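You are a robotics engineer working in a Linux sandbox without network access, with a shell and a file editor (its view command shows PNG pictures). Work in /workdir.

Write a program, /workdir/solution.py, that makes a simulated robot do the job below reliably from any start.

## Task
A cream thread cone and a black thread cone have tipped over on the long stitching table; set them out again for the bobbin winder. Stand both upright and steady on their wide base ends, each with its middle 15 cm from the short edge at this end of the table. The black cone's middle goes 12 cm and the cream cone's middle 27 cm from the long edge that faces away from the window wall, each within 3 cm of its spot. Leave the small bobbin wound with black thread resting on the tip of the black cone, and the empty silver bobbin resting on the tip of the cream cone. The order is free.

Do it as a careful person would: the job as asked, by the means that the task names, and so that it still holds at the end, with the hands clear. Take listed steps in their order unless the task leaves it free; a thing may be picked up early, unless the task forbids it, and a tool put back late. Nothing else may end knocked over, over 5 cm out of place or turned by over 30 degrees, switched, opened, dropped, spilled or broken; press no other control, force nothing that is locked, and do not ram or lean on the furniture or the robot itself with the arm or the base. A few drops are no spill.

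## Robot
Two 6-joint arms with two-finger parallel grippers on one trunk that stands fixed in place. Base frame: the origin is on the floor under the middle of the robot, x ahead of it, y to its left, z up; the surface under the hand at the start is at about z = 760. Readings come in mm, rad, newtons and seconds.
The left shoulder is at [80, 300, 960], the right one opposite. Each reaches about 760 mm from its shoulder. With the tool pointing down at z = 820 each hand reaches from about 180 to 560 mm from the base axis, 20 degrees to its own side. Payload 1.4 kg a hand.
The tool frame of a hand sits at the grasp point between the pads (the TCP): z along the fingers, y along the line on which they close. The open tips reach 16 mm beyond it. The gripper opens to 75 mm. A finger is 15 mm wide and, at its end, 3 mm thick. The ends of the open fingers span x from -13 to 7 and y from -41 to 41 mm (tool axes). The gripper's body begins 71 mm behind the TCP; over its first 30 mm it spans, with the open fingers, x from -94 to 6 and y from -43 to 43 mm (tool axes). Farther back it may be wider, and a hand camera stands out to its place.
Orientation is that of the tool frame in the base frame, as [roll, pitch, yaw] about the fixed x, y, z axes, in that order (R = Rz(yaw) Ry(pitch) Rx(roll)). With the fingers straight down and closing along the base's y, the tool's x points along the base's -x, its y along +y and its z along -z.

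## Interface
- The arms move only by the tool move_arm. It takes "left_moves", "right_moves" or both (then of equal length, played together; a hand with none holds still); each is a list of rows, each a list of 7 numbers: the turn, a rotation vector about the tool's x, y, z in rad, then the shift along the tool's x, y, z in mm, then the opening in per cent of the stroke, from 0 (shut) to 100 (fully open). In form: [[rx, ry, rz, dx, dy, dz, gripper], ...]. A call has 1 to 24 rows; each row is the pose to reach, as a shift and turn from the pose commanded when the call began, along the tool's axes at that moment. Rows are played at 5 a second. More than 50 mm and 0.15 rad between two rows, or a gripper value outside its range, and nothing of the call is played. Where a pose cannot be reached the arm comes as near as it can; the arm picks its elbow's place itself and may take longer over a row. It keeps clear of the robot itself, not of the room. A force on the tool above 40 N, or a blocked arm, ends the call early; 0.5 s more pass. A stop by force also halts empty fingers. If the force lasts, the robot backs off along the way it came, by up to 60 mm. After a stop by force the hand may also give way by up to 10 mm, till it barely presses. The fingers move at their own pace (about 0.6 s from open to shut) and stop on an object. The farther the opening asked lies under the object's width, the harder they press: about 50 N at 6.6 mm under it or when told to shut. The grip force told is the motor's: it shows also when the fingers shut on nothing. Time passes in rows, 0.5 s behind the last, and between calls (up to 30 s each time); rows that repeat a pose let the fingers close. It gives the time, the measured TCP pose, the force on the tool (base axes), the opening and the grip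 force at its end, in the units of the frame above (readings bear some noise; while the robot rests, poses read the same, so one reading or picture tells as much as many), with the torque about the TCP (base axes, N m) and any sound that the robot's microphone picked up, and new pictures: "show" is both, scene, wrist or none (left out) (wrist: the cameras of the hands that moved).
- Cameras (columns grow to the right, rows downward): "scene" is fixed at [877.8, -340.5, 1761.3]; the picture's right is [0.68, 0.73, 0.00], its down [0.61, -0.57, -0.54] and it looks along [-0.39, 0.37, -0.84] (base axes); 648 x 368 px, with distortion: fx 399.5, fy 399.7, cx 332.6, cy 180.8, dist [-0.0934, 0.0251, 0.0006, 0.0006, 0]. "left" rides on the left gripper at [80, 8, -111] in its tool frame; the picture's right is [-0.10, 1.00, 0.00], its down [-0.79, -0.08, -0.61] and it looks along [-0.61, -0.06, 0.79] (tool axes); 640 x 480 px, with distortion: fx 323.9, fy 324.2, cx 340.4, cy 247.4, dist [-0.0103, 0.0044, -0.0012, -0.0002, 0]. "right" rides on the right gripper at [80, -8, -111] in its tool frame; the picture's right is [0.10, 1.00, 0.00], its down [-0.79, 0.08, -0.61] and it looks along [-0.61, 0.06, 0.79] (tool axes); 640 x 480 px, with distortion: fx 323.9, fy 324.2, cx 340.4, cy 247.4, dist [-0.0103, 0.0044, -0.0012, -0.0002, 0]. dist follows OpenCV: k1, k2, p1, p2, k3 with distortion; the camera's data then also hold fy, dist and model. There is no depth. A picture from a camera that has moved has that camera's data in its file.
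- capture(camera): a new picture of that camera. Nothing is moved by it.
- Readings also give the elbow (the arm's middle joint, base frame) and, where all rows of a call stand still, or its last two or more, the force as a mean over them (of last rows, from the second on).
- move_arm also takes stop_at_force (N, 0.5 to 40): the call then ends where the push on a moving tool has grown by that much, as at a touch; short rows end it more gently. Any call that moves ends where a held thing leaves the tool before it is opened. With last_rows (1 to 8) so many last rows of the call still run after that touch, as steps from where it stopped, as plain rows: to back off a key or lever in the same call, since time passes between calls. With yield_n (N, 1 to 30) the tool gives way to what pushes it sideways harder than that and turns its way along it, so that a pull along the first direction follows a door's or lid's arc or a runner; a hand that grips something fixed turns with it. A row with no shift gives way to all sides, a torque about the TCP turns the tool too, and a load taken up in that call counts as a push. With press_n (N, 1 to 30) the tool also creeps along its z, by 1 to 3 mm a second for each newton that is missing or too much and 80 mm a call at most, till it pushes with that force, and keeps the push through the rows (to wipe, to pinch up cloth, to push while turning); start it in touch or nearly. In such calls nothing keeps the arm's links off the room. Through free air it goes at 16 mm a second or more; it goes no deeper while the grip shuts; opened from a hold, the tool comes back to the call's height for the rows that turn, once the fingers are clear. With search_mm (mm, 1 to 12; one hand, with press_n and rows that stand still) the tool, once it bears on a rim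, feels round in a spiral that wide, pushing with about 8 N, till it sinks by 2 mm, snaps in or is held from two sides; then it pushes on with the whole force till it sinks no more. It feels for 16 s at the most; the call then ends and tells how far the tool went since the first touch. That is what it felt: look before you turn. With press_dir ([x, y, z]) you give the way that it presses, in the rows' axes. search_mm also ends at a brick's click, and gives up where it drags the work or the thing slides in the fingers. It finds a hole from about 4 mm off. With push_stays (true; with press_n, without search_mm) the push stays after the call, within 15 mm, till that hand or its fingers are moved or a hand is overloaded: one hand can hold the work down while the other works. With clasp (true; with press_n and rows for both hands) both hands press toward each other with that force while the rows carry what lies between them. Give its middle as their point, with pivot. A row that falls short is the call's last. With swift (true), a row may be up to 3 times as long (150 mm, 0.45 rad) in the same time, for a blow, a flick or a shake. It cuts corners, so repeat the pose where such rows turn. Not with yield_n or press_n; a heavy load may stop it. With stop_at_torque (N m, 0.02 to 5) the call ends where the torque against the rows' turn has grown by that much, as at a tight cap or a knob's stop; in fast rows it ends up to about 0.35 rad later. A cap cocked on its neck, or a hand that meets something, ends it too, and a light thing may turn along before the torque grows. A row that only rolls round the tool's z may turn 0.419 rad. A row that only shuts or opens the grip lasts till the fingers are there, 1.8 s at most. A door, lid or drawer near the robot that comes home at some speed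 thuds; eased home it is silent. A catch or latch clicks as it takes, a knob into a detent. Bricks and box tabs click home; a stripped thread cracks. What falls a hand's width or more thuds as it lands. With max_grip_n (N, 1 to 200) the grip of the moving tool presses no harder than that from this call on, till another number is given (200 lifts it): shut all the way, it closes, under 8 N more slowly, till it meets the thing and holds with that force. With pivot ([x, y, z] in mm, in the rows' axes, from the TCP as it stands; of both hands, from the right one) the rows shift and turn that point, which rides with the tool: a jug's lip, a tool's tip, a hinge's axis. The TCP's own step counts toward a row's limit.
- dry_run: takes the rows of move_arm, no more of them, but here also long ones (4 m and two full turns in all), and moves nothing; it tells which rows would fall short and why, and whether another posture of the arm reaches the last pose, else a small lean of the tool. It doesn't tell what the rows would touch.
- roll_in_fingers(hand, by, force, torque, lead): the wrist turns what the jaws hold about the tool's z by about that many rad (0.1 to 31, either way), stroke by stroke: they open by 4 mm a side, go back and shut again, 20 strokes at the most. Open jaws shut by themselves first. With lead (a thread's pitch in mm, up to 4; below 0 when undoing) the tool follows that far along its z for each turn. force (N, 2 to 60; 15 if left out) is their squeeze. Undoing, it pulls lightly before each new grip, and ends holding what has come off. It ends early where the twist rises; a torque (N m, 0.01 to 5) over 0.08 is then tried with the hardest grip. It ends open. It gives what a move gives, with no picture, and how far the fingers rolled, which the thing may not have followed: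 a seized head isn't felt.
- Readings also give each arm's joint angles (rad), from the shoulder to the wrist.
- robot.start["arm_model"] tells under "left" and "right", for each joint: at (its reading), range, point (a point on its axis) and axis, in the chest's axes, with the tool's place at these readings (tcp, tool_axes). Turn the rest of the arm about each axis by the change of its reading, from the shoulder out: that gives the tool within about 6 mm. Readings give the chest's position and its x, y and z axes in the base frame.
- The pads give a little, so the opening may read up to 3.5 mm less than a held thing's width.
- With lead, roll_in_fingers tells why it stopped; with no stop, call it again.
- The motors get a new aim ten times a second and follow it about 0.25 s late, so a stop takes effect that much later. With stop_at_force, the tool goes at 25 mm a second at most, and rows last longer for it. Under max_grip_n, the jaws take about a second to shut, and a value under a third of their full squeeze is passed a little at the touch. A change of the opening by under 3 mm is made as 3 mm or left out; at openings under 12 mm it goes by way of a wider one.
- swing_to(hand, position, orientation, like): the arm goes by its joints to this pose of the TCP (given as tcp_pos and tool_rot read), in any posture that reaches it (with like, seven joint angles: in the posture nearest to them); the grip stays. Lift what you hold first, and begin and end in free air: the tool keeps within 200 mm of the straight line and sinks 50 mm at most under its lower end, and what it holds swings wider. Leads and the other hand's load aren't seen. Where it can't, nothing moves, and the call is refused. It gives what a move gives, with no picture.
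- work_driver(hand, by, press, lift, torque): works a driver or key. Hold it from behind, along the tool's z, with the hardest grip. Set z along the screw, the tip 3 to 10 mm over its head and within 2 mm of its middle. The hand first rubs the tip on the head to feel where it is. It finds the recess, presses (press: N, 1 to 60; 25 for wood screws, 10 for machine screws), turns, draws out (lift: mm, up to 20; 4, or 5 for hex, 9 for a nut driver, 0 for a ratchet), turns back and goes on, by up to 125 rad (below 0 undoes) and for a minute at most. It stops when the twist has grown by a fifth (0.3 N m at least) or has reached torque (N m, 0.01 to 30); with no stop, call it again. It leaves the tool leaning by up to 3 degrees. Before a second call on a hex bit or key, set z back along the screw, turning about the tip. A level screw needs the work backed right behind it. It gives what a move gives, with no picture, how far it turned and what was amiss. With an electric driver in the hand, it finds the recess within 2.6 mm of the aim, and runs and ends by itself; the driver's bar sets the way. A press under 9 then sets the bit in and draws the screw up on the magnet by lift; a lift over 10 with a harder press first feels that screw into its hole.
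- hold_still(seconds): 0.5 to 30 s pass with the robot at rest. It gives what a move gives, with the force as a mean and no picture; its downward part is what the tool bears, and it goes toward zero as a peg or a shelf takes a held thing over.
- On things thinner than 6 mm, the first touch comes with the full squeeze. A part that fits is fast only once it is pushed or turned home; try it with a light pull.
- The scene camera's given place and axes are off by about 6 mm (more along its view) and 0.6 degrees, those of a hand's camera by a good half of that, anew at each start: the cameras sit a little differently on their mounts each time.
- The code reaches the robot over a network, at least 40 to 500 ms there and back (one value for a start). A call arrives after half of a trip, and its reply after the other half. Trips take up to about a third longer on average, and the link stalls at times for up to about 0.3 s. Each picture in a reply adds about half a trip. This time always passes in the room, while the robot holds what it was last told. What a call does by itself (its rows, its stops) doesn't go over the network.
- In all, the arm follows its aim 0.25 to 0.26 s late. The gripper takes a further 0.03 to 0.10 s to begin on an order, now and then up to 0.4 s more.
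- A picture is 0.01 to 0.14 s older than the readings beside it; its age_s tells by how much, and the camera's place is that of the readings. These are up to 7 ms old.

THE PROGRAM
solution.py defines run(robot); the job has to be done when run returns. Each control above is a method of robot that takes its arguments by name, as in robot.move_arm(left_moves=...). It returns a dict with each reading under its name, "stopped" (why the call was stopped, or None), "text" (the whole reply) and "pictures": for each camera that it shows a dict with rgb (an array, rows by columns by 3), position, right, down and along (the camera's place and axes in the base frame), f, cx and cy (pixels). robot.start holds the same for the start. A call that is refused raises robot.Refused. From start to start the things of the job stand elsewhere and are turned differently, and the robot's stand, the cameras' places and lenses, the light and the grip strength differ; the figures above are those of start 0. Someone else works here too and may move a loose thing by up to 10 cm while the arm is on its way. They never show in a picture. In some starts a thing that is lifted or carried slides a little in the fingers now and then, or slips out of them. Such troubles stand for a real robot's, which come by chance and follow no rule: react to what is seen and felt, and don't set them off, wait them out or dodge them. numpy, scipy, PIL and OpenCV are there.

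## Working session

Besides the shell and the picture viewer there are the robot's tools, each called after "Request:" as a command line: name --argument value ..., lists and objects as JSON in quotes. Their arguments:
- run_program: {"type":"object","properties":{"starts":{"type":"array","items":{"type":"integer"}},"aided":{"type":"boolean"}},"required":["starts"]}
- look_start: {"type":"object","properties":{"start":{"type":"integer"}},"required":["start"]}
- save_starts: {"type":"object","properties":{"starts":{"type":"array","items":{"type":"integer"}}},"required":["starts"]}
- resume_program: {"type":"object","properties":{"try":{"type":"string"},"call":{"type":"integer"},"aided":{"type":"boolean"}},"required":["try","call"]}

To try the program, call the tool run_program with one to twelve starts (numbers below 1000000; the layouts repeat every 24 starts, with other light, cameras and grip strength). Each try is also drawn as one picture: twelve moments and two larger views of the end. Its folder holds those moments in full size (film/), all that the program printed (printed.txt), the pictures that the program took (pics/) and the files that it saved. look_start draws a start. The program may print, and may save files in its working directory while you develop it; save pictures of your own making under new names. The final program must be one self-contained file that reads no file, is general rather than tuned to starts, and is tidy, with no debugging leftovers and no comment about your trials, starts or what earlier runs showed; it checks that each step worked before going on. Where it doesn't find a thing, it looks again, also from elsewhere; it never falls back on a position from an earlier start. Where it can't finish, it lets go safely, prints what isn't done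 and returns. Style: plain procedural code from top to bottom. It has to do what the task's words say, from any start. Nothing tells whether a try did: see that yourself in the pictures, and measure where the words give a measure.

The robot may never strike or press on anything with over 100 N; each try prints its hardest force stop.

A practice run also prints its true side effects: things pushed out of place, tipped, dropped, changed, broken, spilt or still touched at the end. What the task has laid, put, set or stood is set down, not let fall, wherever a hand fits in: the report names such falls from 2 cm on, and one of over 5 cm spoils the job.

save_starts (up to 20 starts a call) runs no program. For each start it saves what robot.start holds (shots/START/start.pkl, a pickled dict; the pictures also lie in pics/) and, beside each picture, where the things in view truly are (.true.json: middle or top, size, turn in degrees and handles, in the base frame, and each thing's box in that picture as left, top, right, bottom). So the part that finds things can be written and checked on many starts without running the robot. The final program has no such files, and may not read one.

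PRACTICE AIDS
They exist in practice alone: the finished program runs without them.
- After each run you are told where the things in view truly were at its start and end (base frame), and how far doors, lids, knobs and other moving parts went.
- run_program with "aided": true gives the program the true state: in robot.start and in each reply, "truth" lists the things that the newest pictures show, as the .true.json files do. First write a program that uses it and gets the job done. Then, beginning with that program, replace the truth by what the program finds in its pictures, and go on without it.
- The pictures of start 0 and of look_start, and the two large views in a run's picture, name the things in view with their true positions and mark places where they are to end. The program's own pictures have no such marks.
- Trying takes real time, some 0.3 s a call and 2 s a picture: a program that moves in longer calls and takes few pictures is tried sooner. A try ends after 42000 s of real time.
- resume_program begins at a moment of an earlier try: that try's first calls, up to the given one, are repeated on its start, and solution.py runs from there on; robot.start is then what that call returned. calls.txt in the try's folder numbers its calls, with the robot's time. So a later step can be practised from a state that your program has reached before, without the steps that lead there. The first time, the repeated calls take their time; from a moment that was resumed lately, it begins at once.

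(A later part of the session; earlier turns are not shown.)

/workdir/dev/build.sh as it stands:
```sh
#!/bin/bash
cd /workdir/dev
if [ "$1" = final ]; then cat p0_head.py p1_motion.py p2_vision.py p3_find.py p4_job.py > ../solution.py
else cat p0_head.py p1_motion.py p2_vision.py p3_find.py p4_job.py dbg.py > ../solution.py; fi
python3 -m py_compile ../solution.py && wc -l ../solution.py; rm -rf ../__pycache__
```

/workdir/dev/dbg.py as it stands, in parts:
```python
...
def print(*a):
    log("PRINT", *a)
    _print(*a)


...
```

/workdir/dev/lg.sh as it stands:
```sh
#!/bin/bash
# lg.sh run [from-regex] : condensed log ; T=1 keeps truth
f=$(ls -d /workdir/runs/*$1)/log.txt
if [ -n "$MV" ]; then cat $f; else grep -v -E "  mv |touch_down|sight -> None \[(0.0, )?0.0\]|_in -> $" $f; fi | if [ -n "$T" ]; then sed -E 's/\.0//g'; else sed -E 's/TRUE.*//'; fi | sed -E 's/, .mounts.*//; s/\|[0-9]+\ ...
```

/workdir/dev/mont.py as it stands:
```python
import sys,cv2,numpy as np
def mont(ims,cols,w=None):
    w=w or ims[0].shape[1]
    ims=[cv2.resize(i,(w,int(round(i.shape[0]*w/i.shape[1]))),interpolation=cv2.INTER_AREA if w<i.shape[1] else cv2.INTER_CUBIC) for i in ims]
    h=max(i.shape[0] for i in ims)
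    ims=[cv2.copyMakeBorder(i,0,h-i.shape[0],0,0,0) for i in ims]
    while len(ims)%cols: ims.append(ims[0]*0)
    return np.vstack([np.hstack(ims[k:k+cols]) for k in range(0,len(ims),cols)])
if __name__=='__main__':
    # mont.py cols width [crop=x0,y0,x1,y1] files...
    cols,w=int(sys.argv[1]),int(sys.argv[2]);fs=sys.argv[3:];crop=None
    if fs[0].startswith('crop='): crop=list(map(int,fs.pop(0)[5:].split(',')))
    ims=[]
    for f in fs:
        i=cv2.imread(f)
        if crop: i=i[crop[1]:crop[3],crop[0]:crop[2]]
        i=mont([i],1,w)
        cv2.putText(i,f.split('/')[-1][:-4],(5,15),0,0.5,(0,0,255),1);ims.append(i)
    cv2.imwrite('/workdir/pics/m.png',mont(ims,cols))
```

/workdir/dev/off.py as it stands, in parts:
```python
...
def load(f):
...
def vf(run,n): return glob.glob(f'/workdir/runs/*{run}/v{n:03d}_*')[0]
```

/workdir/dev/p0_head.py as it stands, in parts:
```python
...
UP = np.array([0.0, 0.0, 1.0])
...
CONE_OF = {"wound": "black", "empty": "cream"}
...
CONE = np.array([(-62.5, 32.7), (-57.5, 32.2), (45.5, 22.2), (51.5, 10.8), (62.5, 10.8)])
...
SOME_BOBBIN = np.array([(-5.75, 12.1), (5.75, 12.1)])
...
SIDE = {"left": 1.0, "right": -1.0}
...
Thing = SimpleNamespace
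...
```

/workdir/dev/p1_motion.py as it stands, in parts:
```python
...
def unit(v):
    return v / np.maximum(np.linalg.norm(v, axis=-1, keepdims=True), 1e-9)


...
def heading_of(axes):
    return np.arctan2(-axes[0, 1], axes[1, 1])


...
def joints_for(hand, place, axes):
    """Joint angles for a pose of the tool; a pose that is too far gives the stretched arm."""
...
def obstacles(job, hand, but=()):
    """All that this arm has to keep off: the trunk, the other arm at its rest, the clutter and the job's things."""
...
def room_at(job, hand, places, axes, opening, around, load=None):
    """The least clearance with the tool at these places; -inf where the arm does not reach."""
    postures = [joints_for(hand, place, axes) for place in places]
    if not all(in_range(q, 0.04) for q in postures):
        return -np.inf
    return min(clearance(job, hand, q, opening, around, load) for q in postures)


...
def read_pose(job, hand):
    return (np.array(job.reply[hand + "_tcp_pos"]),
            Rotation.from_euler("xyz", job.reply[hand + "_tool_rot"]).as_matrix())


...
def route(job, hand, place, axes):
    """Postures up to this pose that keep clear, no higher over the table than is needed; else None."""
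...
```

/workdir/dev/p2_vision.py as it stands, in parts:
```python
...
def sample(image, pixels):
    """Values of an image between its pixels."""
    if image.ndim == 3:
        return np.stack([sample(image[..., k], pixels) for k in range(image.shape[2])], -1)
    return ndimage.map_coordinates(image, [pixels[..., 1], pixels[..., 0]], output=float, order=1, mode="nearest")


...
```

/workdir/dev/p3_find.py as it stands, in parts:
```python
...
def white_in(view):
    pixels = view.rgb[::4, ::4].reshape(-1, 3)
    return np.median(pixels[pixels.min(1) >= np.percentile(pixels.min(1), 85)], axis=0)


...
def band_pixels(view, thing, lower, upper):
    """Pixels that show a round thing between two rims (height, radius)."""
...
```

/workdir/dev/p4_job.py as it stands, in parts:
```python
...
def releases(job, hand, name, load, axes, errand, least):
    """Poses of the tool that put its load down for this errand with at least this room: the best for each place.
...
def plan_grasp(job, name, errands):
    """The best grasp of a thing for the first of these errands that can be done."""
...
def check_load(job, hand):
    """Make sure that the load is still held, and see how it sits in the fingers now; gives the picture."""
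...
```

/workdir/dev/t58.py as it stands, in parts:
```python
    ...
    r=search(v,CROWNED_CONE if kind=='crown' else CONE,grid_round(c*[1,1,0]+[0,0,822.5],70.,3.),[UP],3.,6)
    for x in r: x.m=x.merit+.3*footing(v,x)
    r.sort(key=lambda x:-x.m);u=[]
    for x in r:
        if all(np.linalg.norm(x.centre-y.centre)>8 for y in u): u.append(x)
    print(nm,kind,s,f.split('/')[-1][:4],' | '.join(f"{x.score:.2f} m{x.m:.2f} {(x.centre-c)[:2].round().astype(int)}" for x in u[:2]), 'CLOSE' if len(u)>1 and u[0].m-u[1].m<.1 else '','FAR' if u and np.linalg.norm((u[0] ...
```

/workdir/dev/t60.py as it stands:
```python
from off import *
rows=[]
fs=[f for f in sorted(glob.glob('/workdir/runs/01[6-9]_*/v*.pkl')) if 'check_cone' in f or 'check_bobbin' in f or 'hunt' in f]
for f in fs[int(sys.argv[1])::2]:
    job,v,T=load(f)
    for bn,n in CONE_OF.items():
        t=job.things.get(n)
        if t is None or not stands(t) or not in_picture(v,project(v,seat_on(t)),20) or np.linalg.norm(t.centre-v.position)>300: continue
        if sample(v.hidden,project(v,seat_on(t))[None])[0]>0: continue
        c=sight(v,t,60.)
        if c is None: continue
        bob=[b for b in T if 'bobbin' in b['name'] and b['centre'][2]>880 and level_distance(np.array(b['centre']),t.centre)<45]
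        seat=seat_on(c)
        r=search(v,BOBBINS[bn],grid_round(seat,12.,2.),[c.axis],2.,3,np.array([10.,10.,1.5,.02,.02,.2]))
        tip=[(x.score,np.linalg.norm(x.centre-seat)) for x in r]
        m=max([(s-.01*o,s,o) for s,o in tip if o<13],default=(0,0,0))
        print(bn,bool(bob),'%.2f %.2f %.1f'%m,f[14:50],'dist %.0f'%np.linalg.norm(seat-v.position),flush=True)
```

```bash
cd /workdir/dev; export OMP_NUM_THREADS=1 OPENBLAS_NUM_THREADS=1; python3 - <<'EOF'
s=open('t60.py').read()
a=s.index('        tip=[');
s=s[:a]+'''        for x in r:
            x.off=np.linalg.norm(x.centre-seat)
        r=[x for x in r if x.off<13]
        if not r: continue
        x=max(r,key=lambda x:x.score-.01*x.off)
        px=band_pixels(v,x,(-5.5,10.3),(1.0,10.3))
        w=np.median(sample(v.rgb,px).mean(1))/white_in(v).mean() if len(px) else -1
        print(bn,bool(bob),'w%.2f'%w,'%.2f %.2f %.1f'%(x.score-.01*x.off,x.score,x.off),f[14:50],'dist %.0f el %.0f'%(np.linalg.norm(seat-v.position),np.degrees(np.arcsin(unit(v.position-seat)[2]))),flush=True)
'''
open('t61.py','w').write(s)
EOF
(python3 t61.py 0 > /tmp/a0.txt &); python3 t61.py 1 > /tmp/a1.txt; sleep 8; cat /tmp/a0.txt /tmp/a1.txt | sort > /tmp/a.txt; for k in "empty False" "wound False"; do grep "$k" /tmp/a.txt | head -8; done;  for k in "empty True" "wound True"; do grep "$k" /tmp/a.txt | tail -9; done
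```

```text
empty False w-1.00 0.27 0.28 1.4 017_start100/v020_right_check_cone.p dist 161 el 72
empty False w-1.00 0.30 0.32 2.2 017_start106/v021_right_check_cone.p dist 161 el 71
empty False w-1.00 0.33 0.34 1.6 018_start127/v027_right_check_cone.p dist 154 el 74
empty False w-1.00 0.34 0.36 1.9 017_start107/v022_right_check_cone.p dist 162 el 78
empty False w-1.00 0.35 0.37 1.3 018_start125/v027_right_check_cone.p dist 156 el 79
empty False w-1.00 0.35 0.38 2.4 018_start120/v024_right_check_cone.p dist 167 el 77
empty False w-1.00 0.36 0.38 1.8 018_start123/v022_right_check_cone.p dist 169 el 78
empty False w-1.00 0.38 0.41 2.2 018_start128/v015_right_check_cone.p dist 156 el 78
wound False w-1.00 0.43 0.44 0.8 018_start126/v021_left_check_cone.pk dist 147 el 71
wound False w-1.00 0.46 0.47 0.4 017_start100/v011_left_check_cone.pk dist 160 el 73
wound False w-1.00 0.46 0.47 0.4 017_start129/v011_left_check_cone.pk dist 161 el 75
wound False w-1.00 0.48 0.49 0.3 018_start121/v013_left_check_cone.pk dist 162 el 74
wound False w-1.00 0.49 0.49 0.4 016_start98/v018_left_check_cone.pkl dist 164 el 73
wound False w-1.00 0.50 0.51 0.3 017_start106/v011_left_check_cone.pk dist 165 el 76
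wound False w-1.00 0.50 0.51 0.6 018_start128/v024_left_check_cone.pk dist 163 el 73
wound False w-1.00 0.52 0.53 1.0 018_start123/v013_left_check_cone.pk dist 160 el 74
empty True w0.41 0.59 0.70 10.1 017_start100/v037_right_check_bobbin dist 189 el 47
empty True w0.41 0.63 0.73 10.1 017_start100/v072_right_hunt.pkl dist 142 el 59
empty True w0.43 0.16 0.25 9.1 017_start100/v069_right_hunt.pkl dist 245 el 27
empty True w0.51 0.67 0.70 3.5 018_start126/v074_right_check_bobbin dist 224 el 42
empty True w0.55 0.51 0.59 8.0 017_start100/v066_right_hunt.pkl dist 197 el 44
empty True w0.58 0.51 0.58 6.3 017_start107/v069_right_check_bobbin dist 213 el 40
empty True w0.58 0.60 0.65 5.1 018_start132/v061_right_check_bobbin dist 214 el 40
empty True w0.78 0.46 0.49 3.3 018_start126/v073_right_check_bobbin dist 231 el 40
empty True w0.79 0.39 0.41 2.4 018_start128/v051_left_check_bobbin. dist 242 el 35
wound True w0.29 0.54 0.58 3.9 018_start123/v054_right_check_bobbin dist 205 el 46
wound True w0.30 0.57 0.58 1.3 017_start129/v052_right_check_bobbin dist 237 el 34
wound True w0.31 0.57 0.59 1.8 016_start98/v086_right_check_bobbin. dist 182 el 48
wound True w0.31 0.60 0.64 4.1 018_start125/v049_right_check_bobbin dist 161 el 49
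wound True w0.33 0.42 0.45 2.5 017_start107/v070_right_check_bobbin dist 268 el 33
wound True w0.33 0.46 0.48 2.3 017_start107/v068_right_check_bobbin dist 220 el 37
wound True w0.35 0.56 0.61 4.8 018_start125/v128_right_check_bobbin dist 192 el 47
wound True w0.38 0.54 0.59 4.8 018_start125/v093_right_check_bobbin dist 193 el 47
wound True w0.53 0.62 0.66 4.0 018_start125/v067_right_hunt.pkl dist 148 el 53
```

```bash
grep False /tmp/a.txt | awk '$NF<65' | sort -k1,1 -k4,4r | head -50
```

```text
empty False w1.07 0.26 0.30 3.3 018_start120/v057_right_check_bobbin dist 229 el 32
empty False w1.00 0.25 0.27 2.4 017_start107/v044_left_check_cone.pk dist 238 el 44
empty False w1.01 0.23 0.25 2.6 018_start120/v044_left_check_cone.pk dist 222 el 32
empty False w1.04 0.23 0.25 2.6 018_start123/v054_right_check_bobbin dist 224 el 39
empty False w0.38 0.22 0.24 2.7 018_start121/v034_right_check_cone.p dist 160 el 62
empty False w0.99 0.22 0.25 3.7 016_start98/v042_right_check_cone.pk dist 152 el 54
empty False w1.00 0.22 0.24 2.8 017_start106/v034_left_check_bobbin. dist 248 el 34
empty False w1.01 0.21 0.23 2.2 018_start126/v032_right_check_cone.p dist 196 el 44
empty False w1.02 0.21 0.23 2.9 017_start107/v056_right_check_bobbin dist 231 el 39
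empty False w1.00 0.20 0.22 2.5 018_start120/v035_left_check_cone.pk dist 238 el 22
empty False w0.86 0.19 0.22 2.9 016_start98/v033_right_check_cone.pk dist 152 el 54
empty False w1.00 0.17 0.19 1.8 018_start125/v079_right_check_cone.p dist 149 el 46
empty False w1.00 0.17 0.20 2.3 018_start128/v024_left_check_cone.pk dist 258 el 39
empty False w1.05 0.16 0.19 2.8 016_start98/v056_right_check_bobbin. dist 221 el 38
empty False w1.06 0.16 0.18 2.6 018_start120/v093_right_check_bobbin dist 178 el 53
empty False w0.92 0.15 0.21 5.6 018_start121/v035_right_check_cone.p dist 195 el 47
empty False w1.00 0.15 0.17 1.9 018_start125/v036_right_check_cone.p dist 151 el 44
empty False w1.03 0.15 0.17 2.3 017_start107/v035_right_check_cone.p dist 152 el 48
empty False w1.07 0.15 0.17 2.7 018_start120/v107_right_check_bobbin dist 224 el 38
empty False w1.02 0.13 0.16 2.5 018_start120/v105_right_check_cone.p dist 163 el 45
empty False w0.12 0.12 0.21 8.5 018_start126/v031_right_check_cone.p dist 159 el 62
wound False w0.91 0.45 0.54 9.3 018_start125/v027_right_check_cone.p dist 244 el 40
wound False w0.96 0.38 0.47 9.1 018_start123/v022_right_check_cone.p dist 246 el 43
wound False w0.90 0.37 0.49 11.4 017_start100/v020_right_check_cone.p dist 258 el 37
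wound False w0.76 0.36 0.46 9.5 018_start132/v036_right_check_cone.p dist 241 el 41
wound False w0.90 0.36 0.48 11.8 017_start129/v023_right_check_cone.p dist 252 el 37
wound False w0.94 0.35 0.45 10.0 018_start127/v027_right_check_cone.p dist 233 el 38
wound False w0.99 0.35 0.45 9.3 018_start126/v054_right_check_bobbin dist 232 el 36
wound False w0.60 0.34 0.38 3.9 017_start100/v047_left_hunt.pkl dist 139 el 61
wound False w0.32 0.29 0.35 5.5 018_start120/v044_left_check_cone.pk dist 154 el 50
wound False w0.33 0.29 0.35 6.4 018_start126/v041_left_check_cone.pk dist 157 el 48
wound False w0.58 0.29 0.40 10.8 018_start126/v056_right_hunt.pkl dist 199 el 37
wound False w0.66 0.29 0.29 0.3 016_start98/v025_right_hunt.pkl dist 273 el 24
wound False w0.91 0.28 0.40 12.1 018_start127/v042_right_check_bobbin dist 227 el 36
wound False w1.00 0.25 0.25 0.4 017_start100/v044_right_hunt.pkl dist 260 el 26
wound False w1.00 0.24 0.25 1.0 018_start120/v035_left_check_cone.pk dist 150 el 38
wound False w0.99 0.23 0.24 0.2 017_start100/v070_right_hunt.pkl dist 252 el 27
wound False w0.77 0.22 0.23 1.0 017_start100/v038_right_hunt.pkl dist 247 el 28
wound False w1.01 0.19 0.20 1.2 018_start121/v026_right_hunt.pkl dist 209 el 27
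```

```bash
cd /workdir/dev; export OMP_NUM_THREADS=1 OPENBLAS_NUM_THREADS=1; cat > t62.py <<'EOF'
from off import *
for run,n in (('018_start121',75),('018_start125',9),('018_start125',54)):
    job,v,T=load(vf(run,n));h=[k for k in SIDE if job.load[k]][0]
    for b in job.done&CONE_OF.keys(): job.things.pop(b,None)
    for errand in ('tip','aside'):
        t0=time.time()
        for k,(p,a) in enumerate(releases(job,h,job.held,job.load[h],job.aim[h][1],errand,1.)):
            path=route(job,h,p+35*UP,a)
            print(run,n,h,errand,p,'head %.0f'%np.degrees(heading_of(a)),path and len(path),'%.1fs'%(time.time()-t0))
            if k==0 and errand=='aside':
                nm=job.held;j2=pickle.loads(pickle.dumps(job));j2.load[h]=None;j2.held=None
                for t in j2.things.values(): t.shape=CONE if len(t.shape)==len(CONE) else SOME_BOBBIN
                j2.things[nm]=Thing(shape=SOME_BOBBIN,centre=p+a@job.load[h].centre,axis=UP)
                if CONE_OF[nm] in j2.done:
                    g=plan_grasp(j2,nm,['tip']);print('   regrasp',g.hand,g.place,np.degrees(np.arccos(-g.axes[2,2])))
            if k>2: break
EOF
python3 t62.py; ./build.sh; awk 'length>120{print FILENAME": "FNR}' p?_*.py
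```

```text
018_start121 75 left aside [539.6 123.6 779. ] head -12 18 0.0s
   regrasp left [543.5 120.9 778. ] 15.000000000000018
018_start121 75 left aside [540.3  80.  779. ] head -28 17 0.3s
018_start121 75 left aside [539.9  30.7 779. ] head 20 8 0.4s
018_start121 75 left aside [539.8 -12.1 779. ] head -4 11 0.4s
018_start125 9 right aside [ 470.2 -272.9  778. ] head 4 12 0.0s
018_start125 9 right aside [ 425.2 -273.5  778. ] head 4 12 0.1s
018_start125 9 right aside [ 469.7 -227.9  778. ] head 4 11 0.1s
018_start125 9 right aside [ 514.6 -227.3  778. ] head 4 11 0.1s
018_start125 54 right aside [ 494.2 -310.3  779. ] head 4 14 0.0s
   regrasp right [ 498.7 -310.3  777.8] 15.000000000000018
018_start125 54 right aside [ 496.  -351.1  779. ] head -36 14 0.3s
018_start125 54 right aside [ 449.2 -310.9  779. ] head 4 16 0.3s
018_start125 54 right aside [ 539.2 -309.7  779. ] head 4 12 0.3s
1634 ../solution.py
```

Request:
run_program --starts '[133,134,135,136,137,138,139,140]' --aided true

```text
start 133: the program ran to its end; ended at 289 s after 216 calls; force stops 0; side effects: none; picture: runs/019_start133/film.png
truly, at the start (base frame, mm): thread cone middle [633.0, -50.0, 787.0], turned -90.0 degrees; thread cone middle [634.0, 65.0, 787.0], turned -90.0 degrees; empty bobbin middle [562.0, -249.0, 766.0], turned -88.0 degrees; bobbin middle [319.0, 82.0, 765.0], turned 86.0 degrees; thread cone middle [785.0, -290.0, 822.0], turned 29.0 degrees
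truly, at the end (base frame, mm): thread cone middle [401.0, -135.0, 822.0], turned -136.0 degrees; thread cone middle [396.0, 21.0, 822.0], turned -18.0 degrees; empty bobbin middle [404.0, -135.0, 891.0], turned -104.0 degrees; bobbin middle [395.0, 20.0, 890.0], turned 85.0 degrees

start 134: the program ran to its end; ended at 270 s after 193 calls; force stops 0; side effects: none; picture: runs/019_start134/film.png
truly, at the start (base frame, mm): thread cone middle [633.0, 0.0, 787.0], turned -90.0 degrees; thread cone middle [634.0, 115.0, 787.0], turned -90.0 degrees; empty bobbin middle [618.0, -83.0, 766.0], turned 72.0 degrees; bobbin middle [495.0, 101.0, 765.0], turned -25.0 degrees
truly, at the end (base frame, mm): thread cone middle [406.0, -67.0, 822.0], turned -128.0 degrees; thread cone middle [399.0, 78.0, 822.0], turned 15.0 degrees; empty bobbin middle [407.0, -65.0, 891.0], turned 49.0 degrees; bobbin middle [401.0, 77.0, 890.0], turned -80.0 degrees

start 135: the program ran to its end; ended at 315 s after 242 calls; force stops 0; side effects: none; picture: runs/019_start135/film.png
truly, at the start (base frame, mm): thread cone middle [633.0, -50.0, 787.0], turned -90.0 degrees; thread cone middle [634.0, 65.0, 787.0], turned -90.0 degrees; empty bobbin middle [585.0, -298.0, 766.0], turned -25.0 degrees; bobbin middle [552.0, 66.0, 765.0], turned 109.0 degrees
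truly, at the end (base frame, mm): thread cone middle [404.0, -130.0, 822.0], turned -138.0 degrees; thread cone middle [407.0, 19.0, 822.0], turned -60.0 degrees; empty bobbin middle [405.0, -128.0, 891.0], turned -33.0 degrees; bobbin middle [404.0, 19.0, 890.0], turned 134.0 degrees
Setback: the black cone stands 19 mm off its spot.

start 136: the program ran to its end; ended at 366 s after 253 calls; force stops 0; side effects: none; picture: runs/019_start136/film.png
truly, at the start (base frame, mm): thread cone middle [633.0, -102.0, 787.0], turned -91.0 degrees; thread cone middle [634.0, 17.0, 787.0], turned -90.0 degrees; empty bobbin middle [590.0, -161.0, 766.0], turned 26.0 degrees; bobbin middle [612.0, 50.0, 765.0], turned 65.0 degrees
truly, at the end (base frame, mm): thread cone middle [397.0, -169.0, 822.0], turned -171.0 degrees; thread cone middle [395.0, -24.0, 822.0], turned -15.0 degrees; empty bobbin middle [391.0, -165.0, 891.0], turned -8.0 degrees; bobbin middle [398.0, -24.0, 890.0], turned 71.0 degrees
Setback: the cream cone stands 63 mm off its spot.
Setback: the cream cone stands 70 mm off its spot.

start 137: the program ran to its end; ended at 565 s after 437 calls; force stops 0; side effects: none; picture: runs/019_start137/film.png
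truly, at the start (base frame, mm): thread cone middle [633.0, -50.0, 787.0], turned -90.0 degrees; thread cone middle [634.0, 65.0, 787.0], turned -90.0 degrees; empty bobbin middle [517.0, -127.0, 766.0], turned -69.0 degrees; bobbin middle [387.0, 94.0, 765.0], turned 138.0 degrees; thread cone middle [784.0, -290.0, 822.0], turned 29.0 degrees
truly, at the end (base frame, mm): thread cone middle [400.0, -133.0, 822.0], turned -134.0 degrees; thread cone middle [407.0, 24.0, 822.0], turned -19.0 degrees; empty bobbin middle [402.0, -133.0, 891.0], turned -101.0 degrees; bobbin middle [498.0, -285.0, 765.0], turned 19.0 degrees
Not done: the wound bobbin is not in its place.

start 138: the program ran to its end; ended at 373 s after 266 calls; force stops 0; side effects: none; picture: runs/019_start138/film.png
truly, at the start (base frame, mm): thread cone middle [633.0, -50.0, 787.0], turned -90.0 degrees; thread cone middle [634.0, 63.0, 787.0], turned -90.0 degrees; empty bobbin middle [644.0, -312.0, 766.0], turned -143.0 degrees; bobbin middle [659.0, 98.0, 765.0], turned 27.0 degrees
truly, at the end (base frame, mm): thread cone middle [399.0, -114.0, 822.0], turned -137.0 degrees; third stitching row table top top [2450.0, -150.0, 760.0], turned -180.0 degrees; thread cone middle [404.0, 25.0, 822.0], turned -80.0 degrees; empty bobbin middle [401.0, -113.0, 891.0], turned -110.0 degrees; bobbin middle [406.0, 26.0, 890.0], turned 23.0 degrees
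Setback: the black cone stands 30 mm off its spot.
Setback: there is no room to take the wound bobbin.

start 139: the program ran to its end; ended at 322 s after 203 calls; force stops 0; side effects: none; picture: runs/019_start139/film.png
truly, at the start (base frame, mm): thread cone middle [633.0, -100.0, 787.0], turned -90.0 degrees; thread cone middle [634.0, 15.0, 787.0], turned -90.0 degrees; empty bobbin middle [591.0, -360.0, 766.0], turned -99.0 degrees; bobbin middle [623.0, -39.0, 765.0], turned -129.0 degrees
truly, at the end (base frame, mm): thread cone middle [395.0, -181.0, 822.0], turned -142.0 degrees; thread cone middle [402.0, -18.0, 822.0], turned -16.0 degrees; empty bobbin middle [396.0, -183.0, 891.0], turned -113.0 degrees; bobbin middle [404.0, -19.0, 890.0], turned -152.0 degrees

start 140: the program ran to its end; ended at 267 s after 206 calls; force stops 0; side effects: none; picture: runs/019_start140/film.png
truly, at the start (base frame, mm): thread cone middle [633.0, -50.0, 787.0], turned -90.0 degrees; thread cone middle [634.0, 65.0, 787.0], turned -90.0 degrees; empty bobbin middle [343.0, -306.0, 766.0], turned 28.0 degrees; bobbin middle [294.0, 122.0, 765.0], turned 30.0 degrees; thread cone middle [754.0, -290.0, 822.0], turned 29.0 degrees; thread cone middle [834.0, -290.0, 822.0], turned 12.0 degrees
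truly, at the end (base frame, mm): thread cone middle [412.0, -120.0, 822.0], turned -138.0 degrees; thread cone middle [403.0, 37.0, 822.0], turned -16.0 degrees; empty bobbin middle [414.0, -121.0, 891.0], turned 12.0 degrees; bobbin middle [405.0, 38.0, 890.0], turned -16.0 degrees
```

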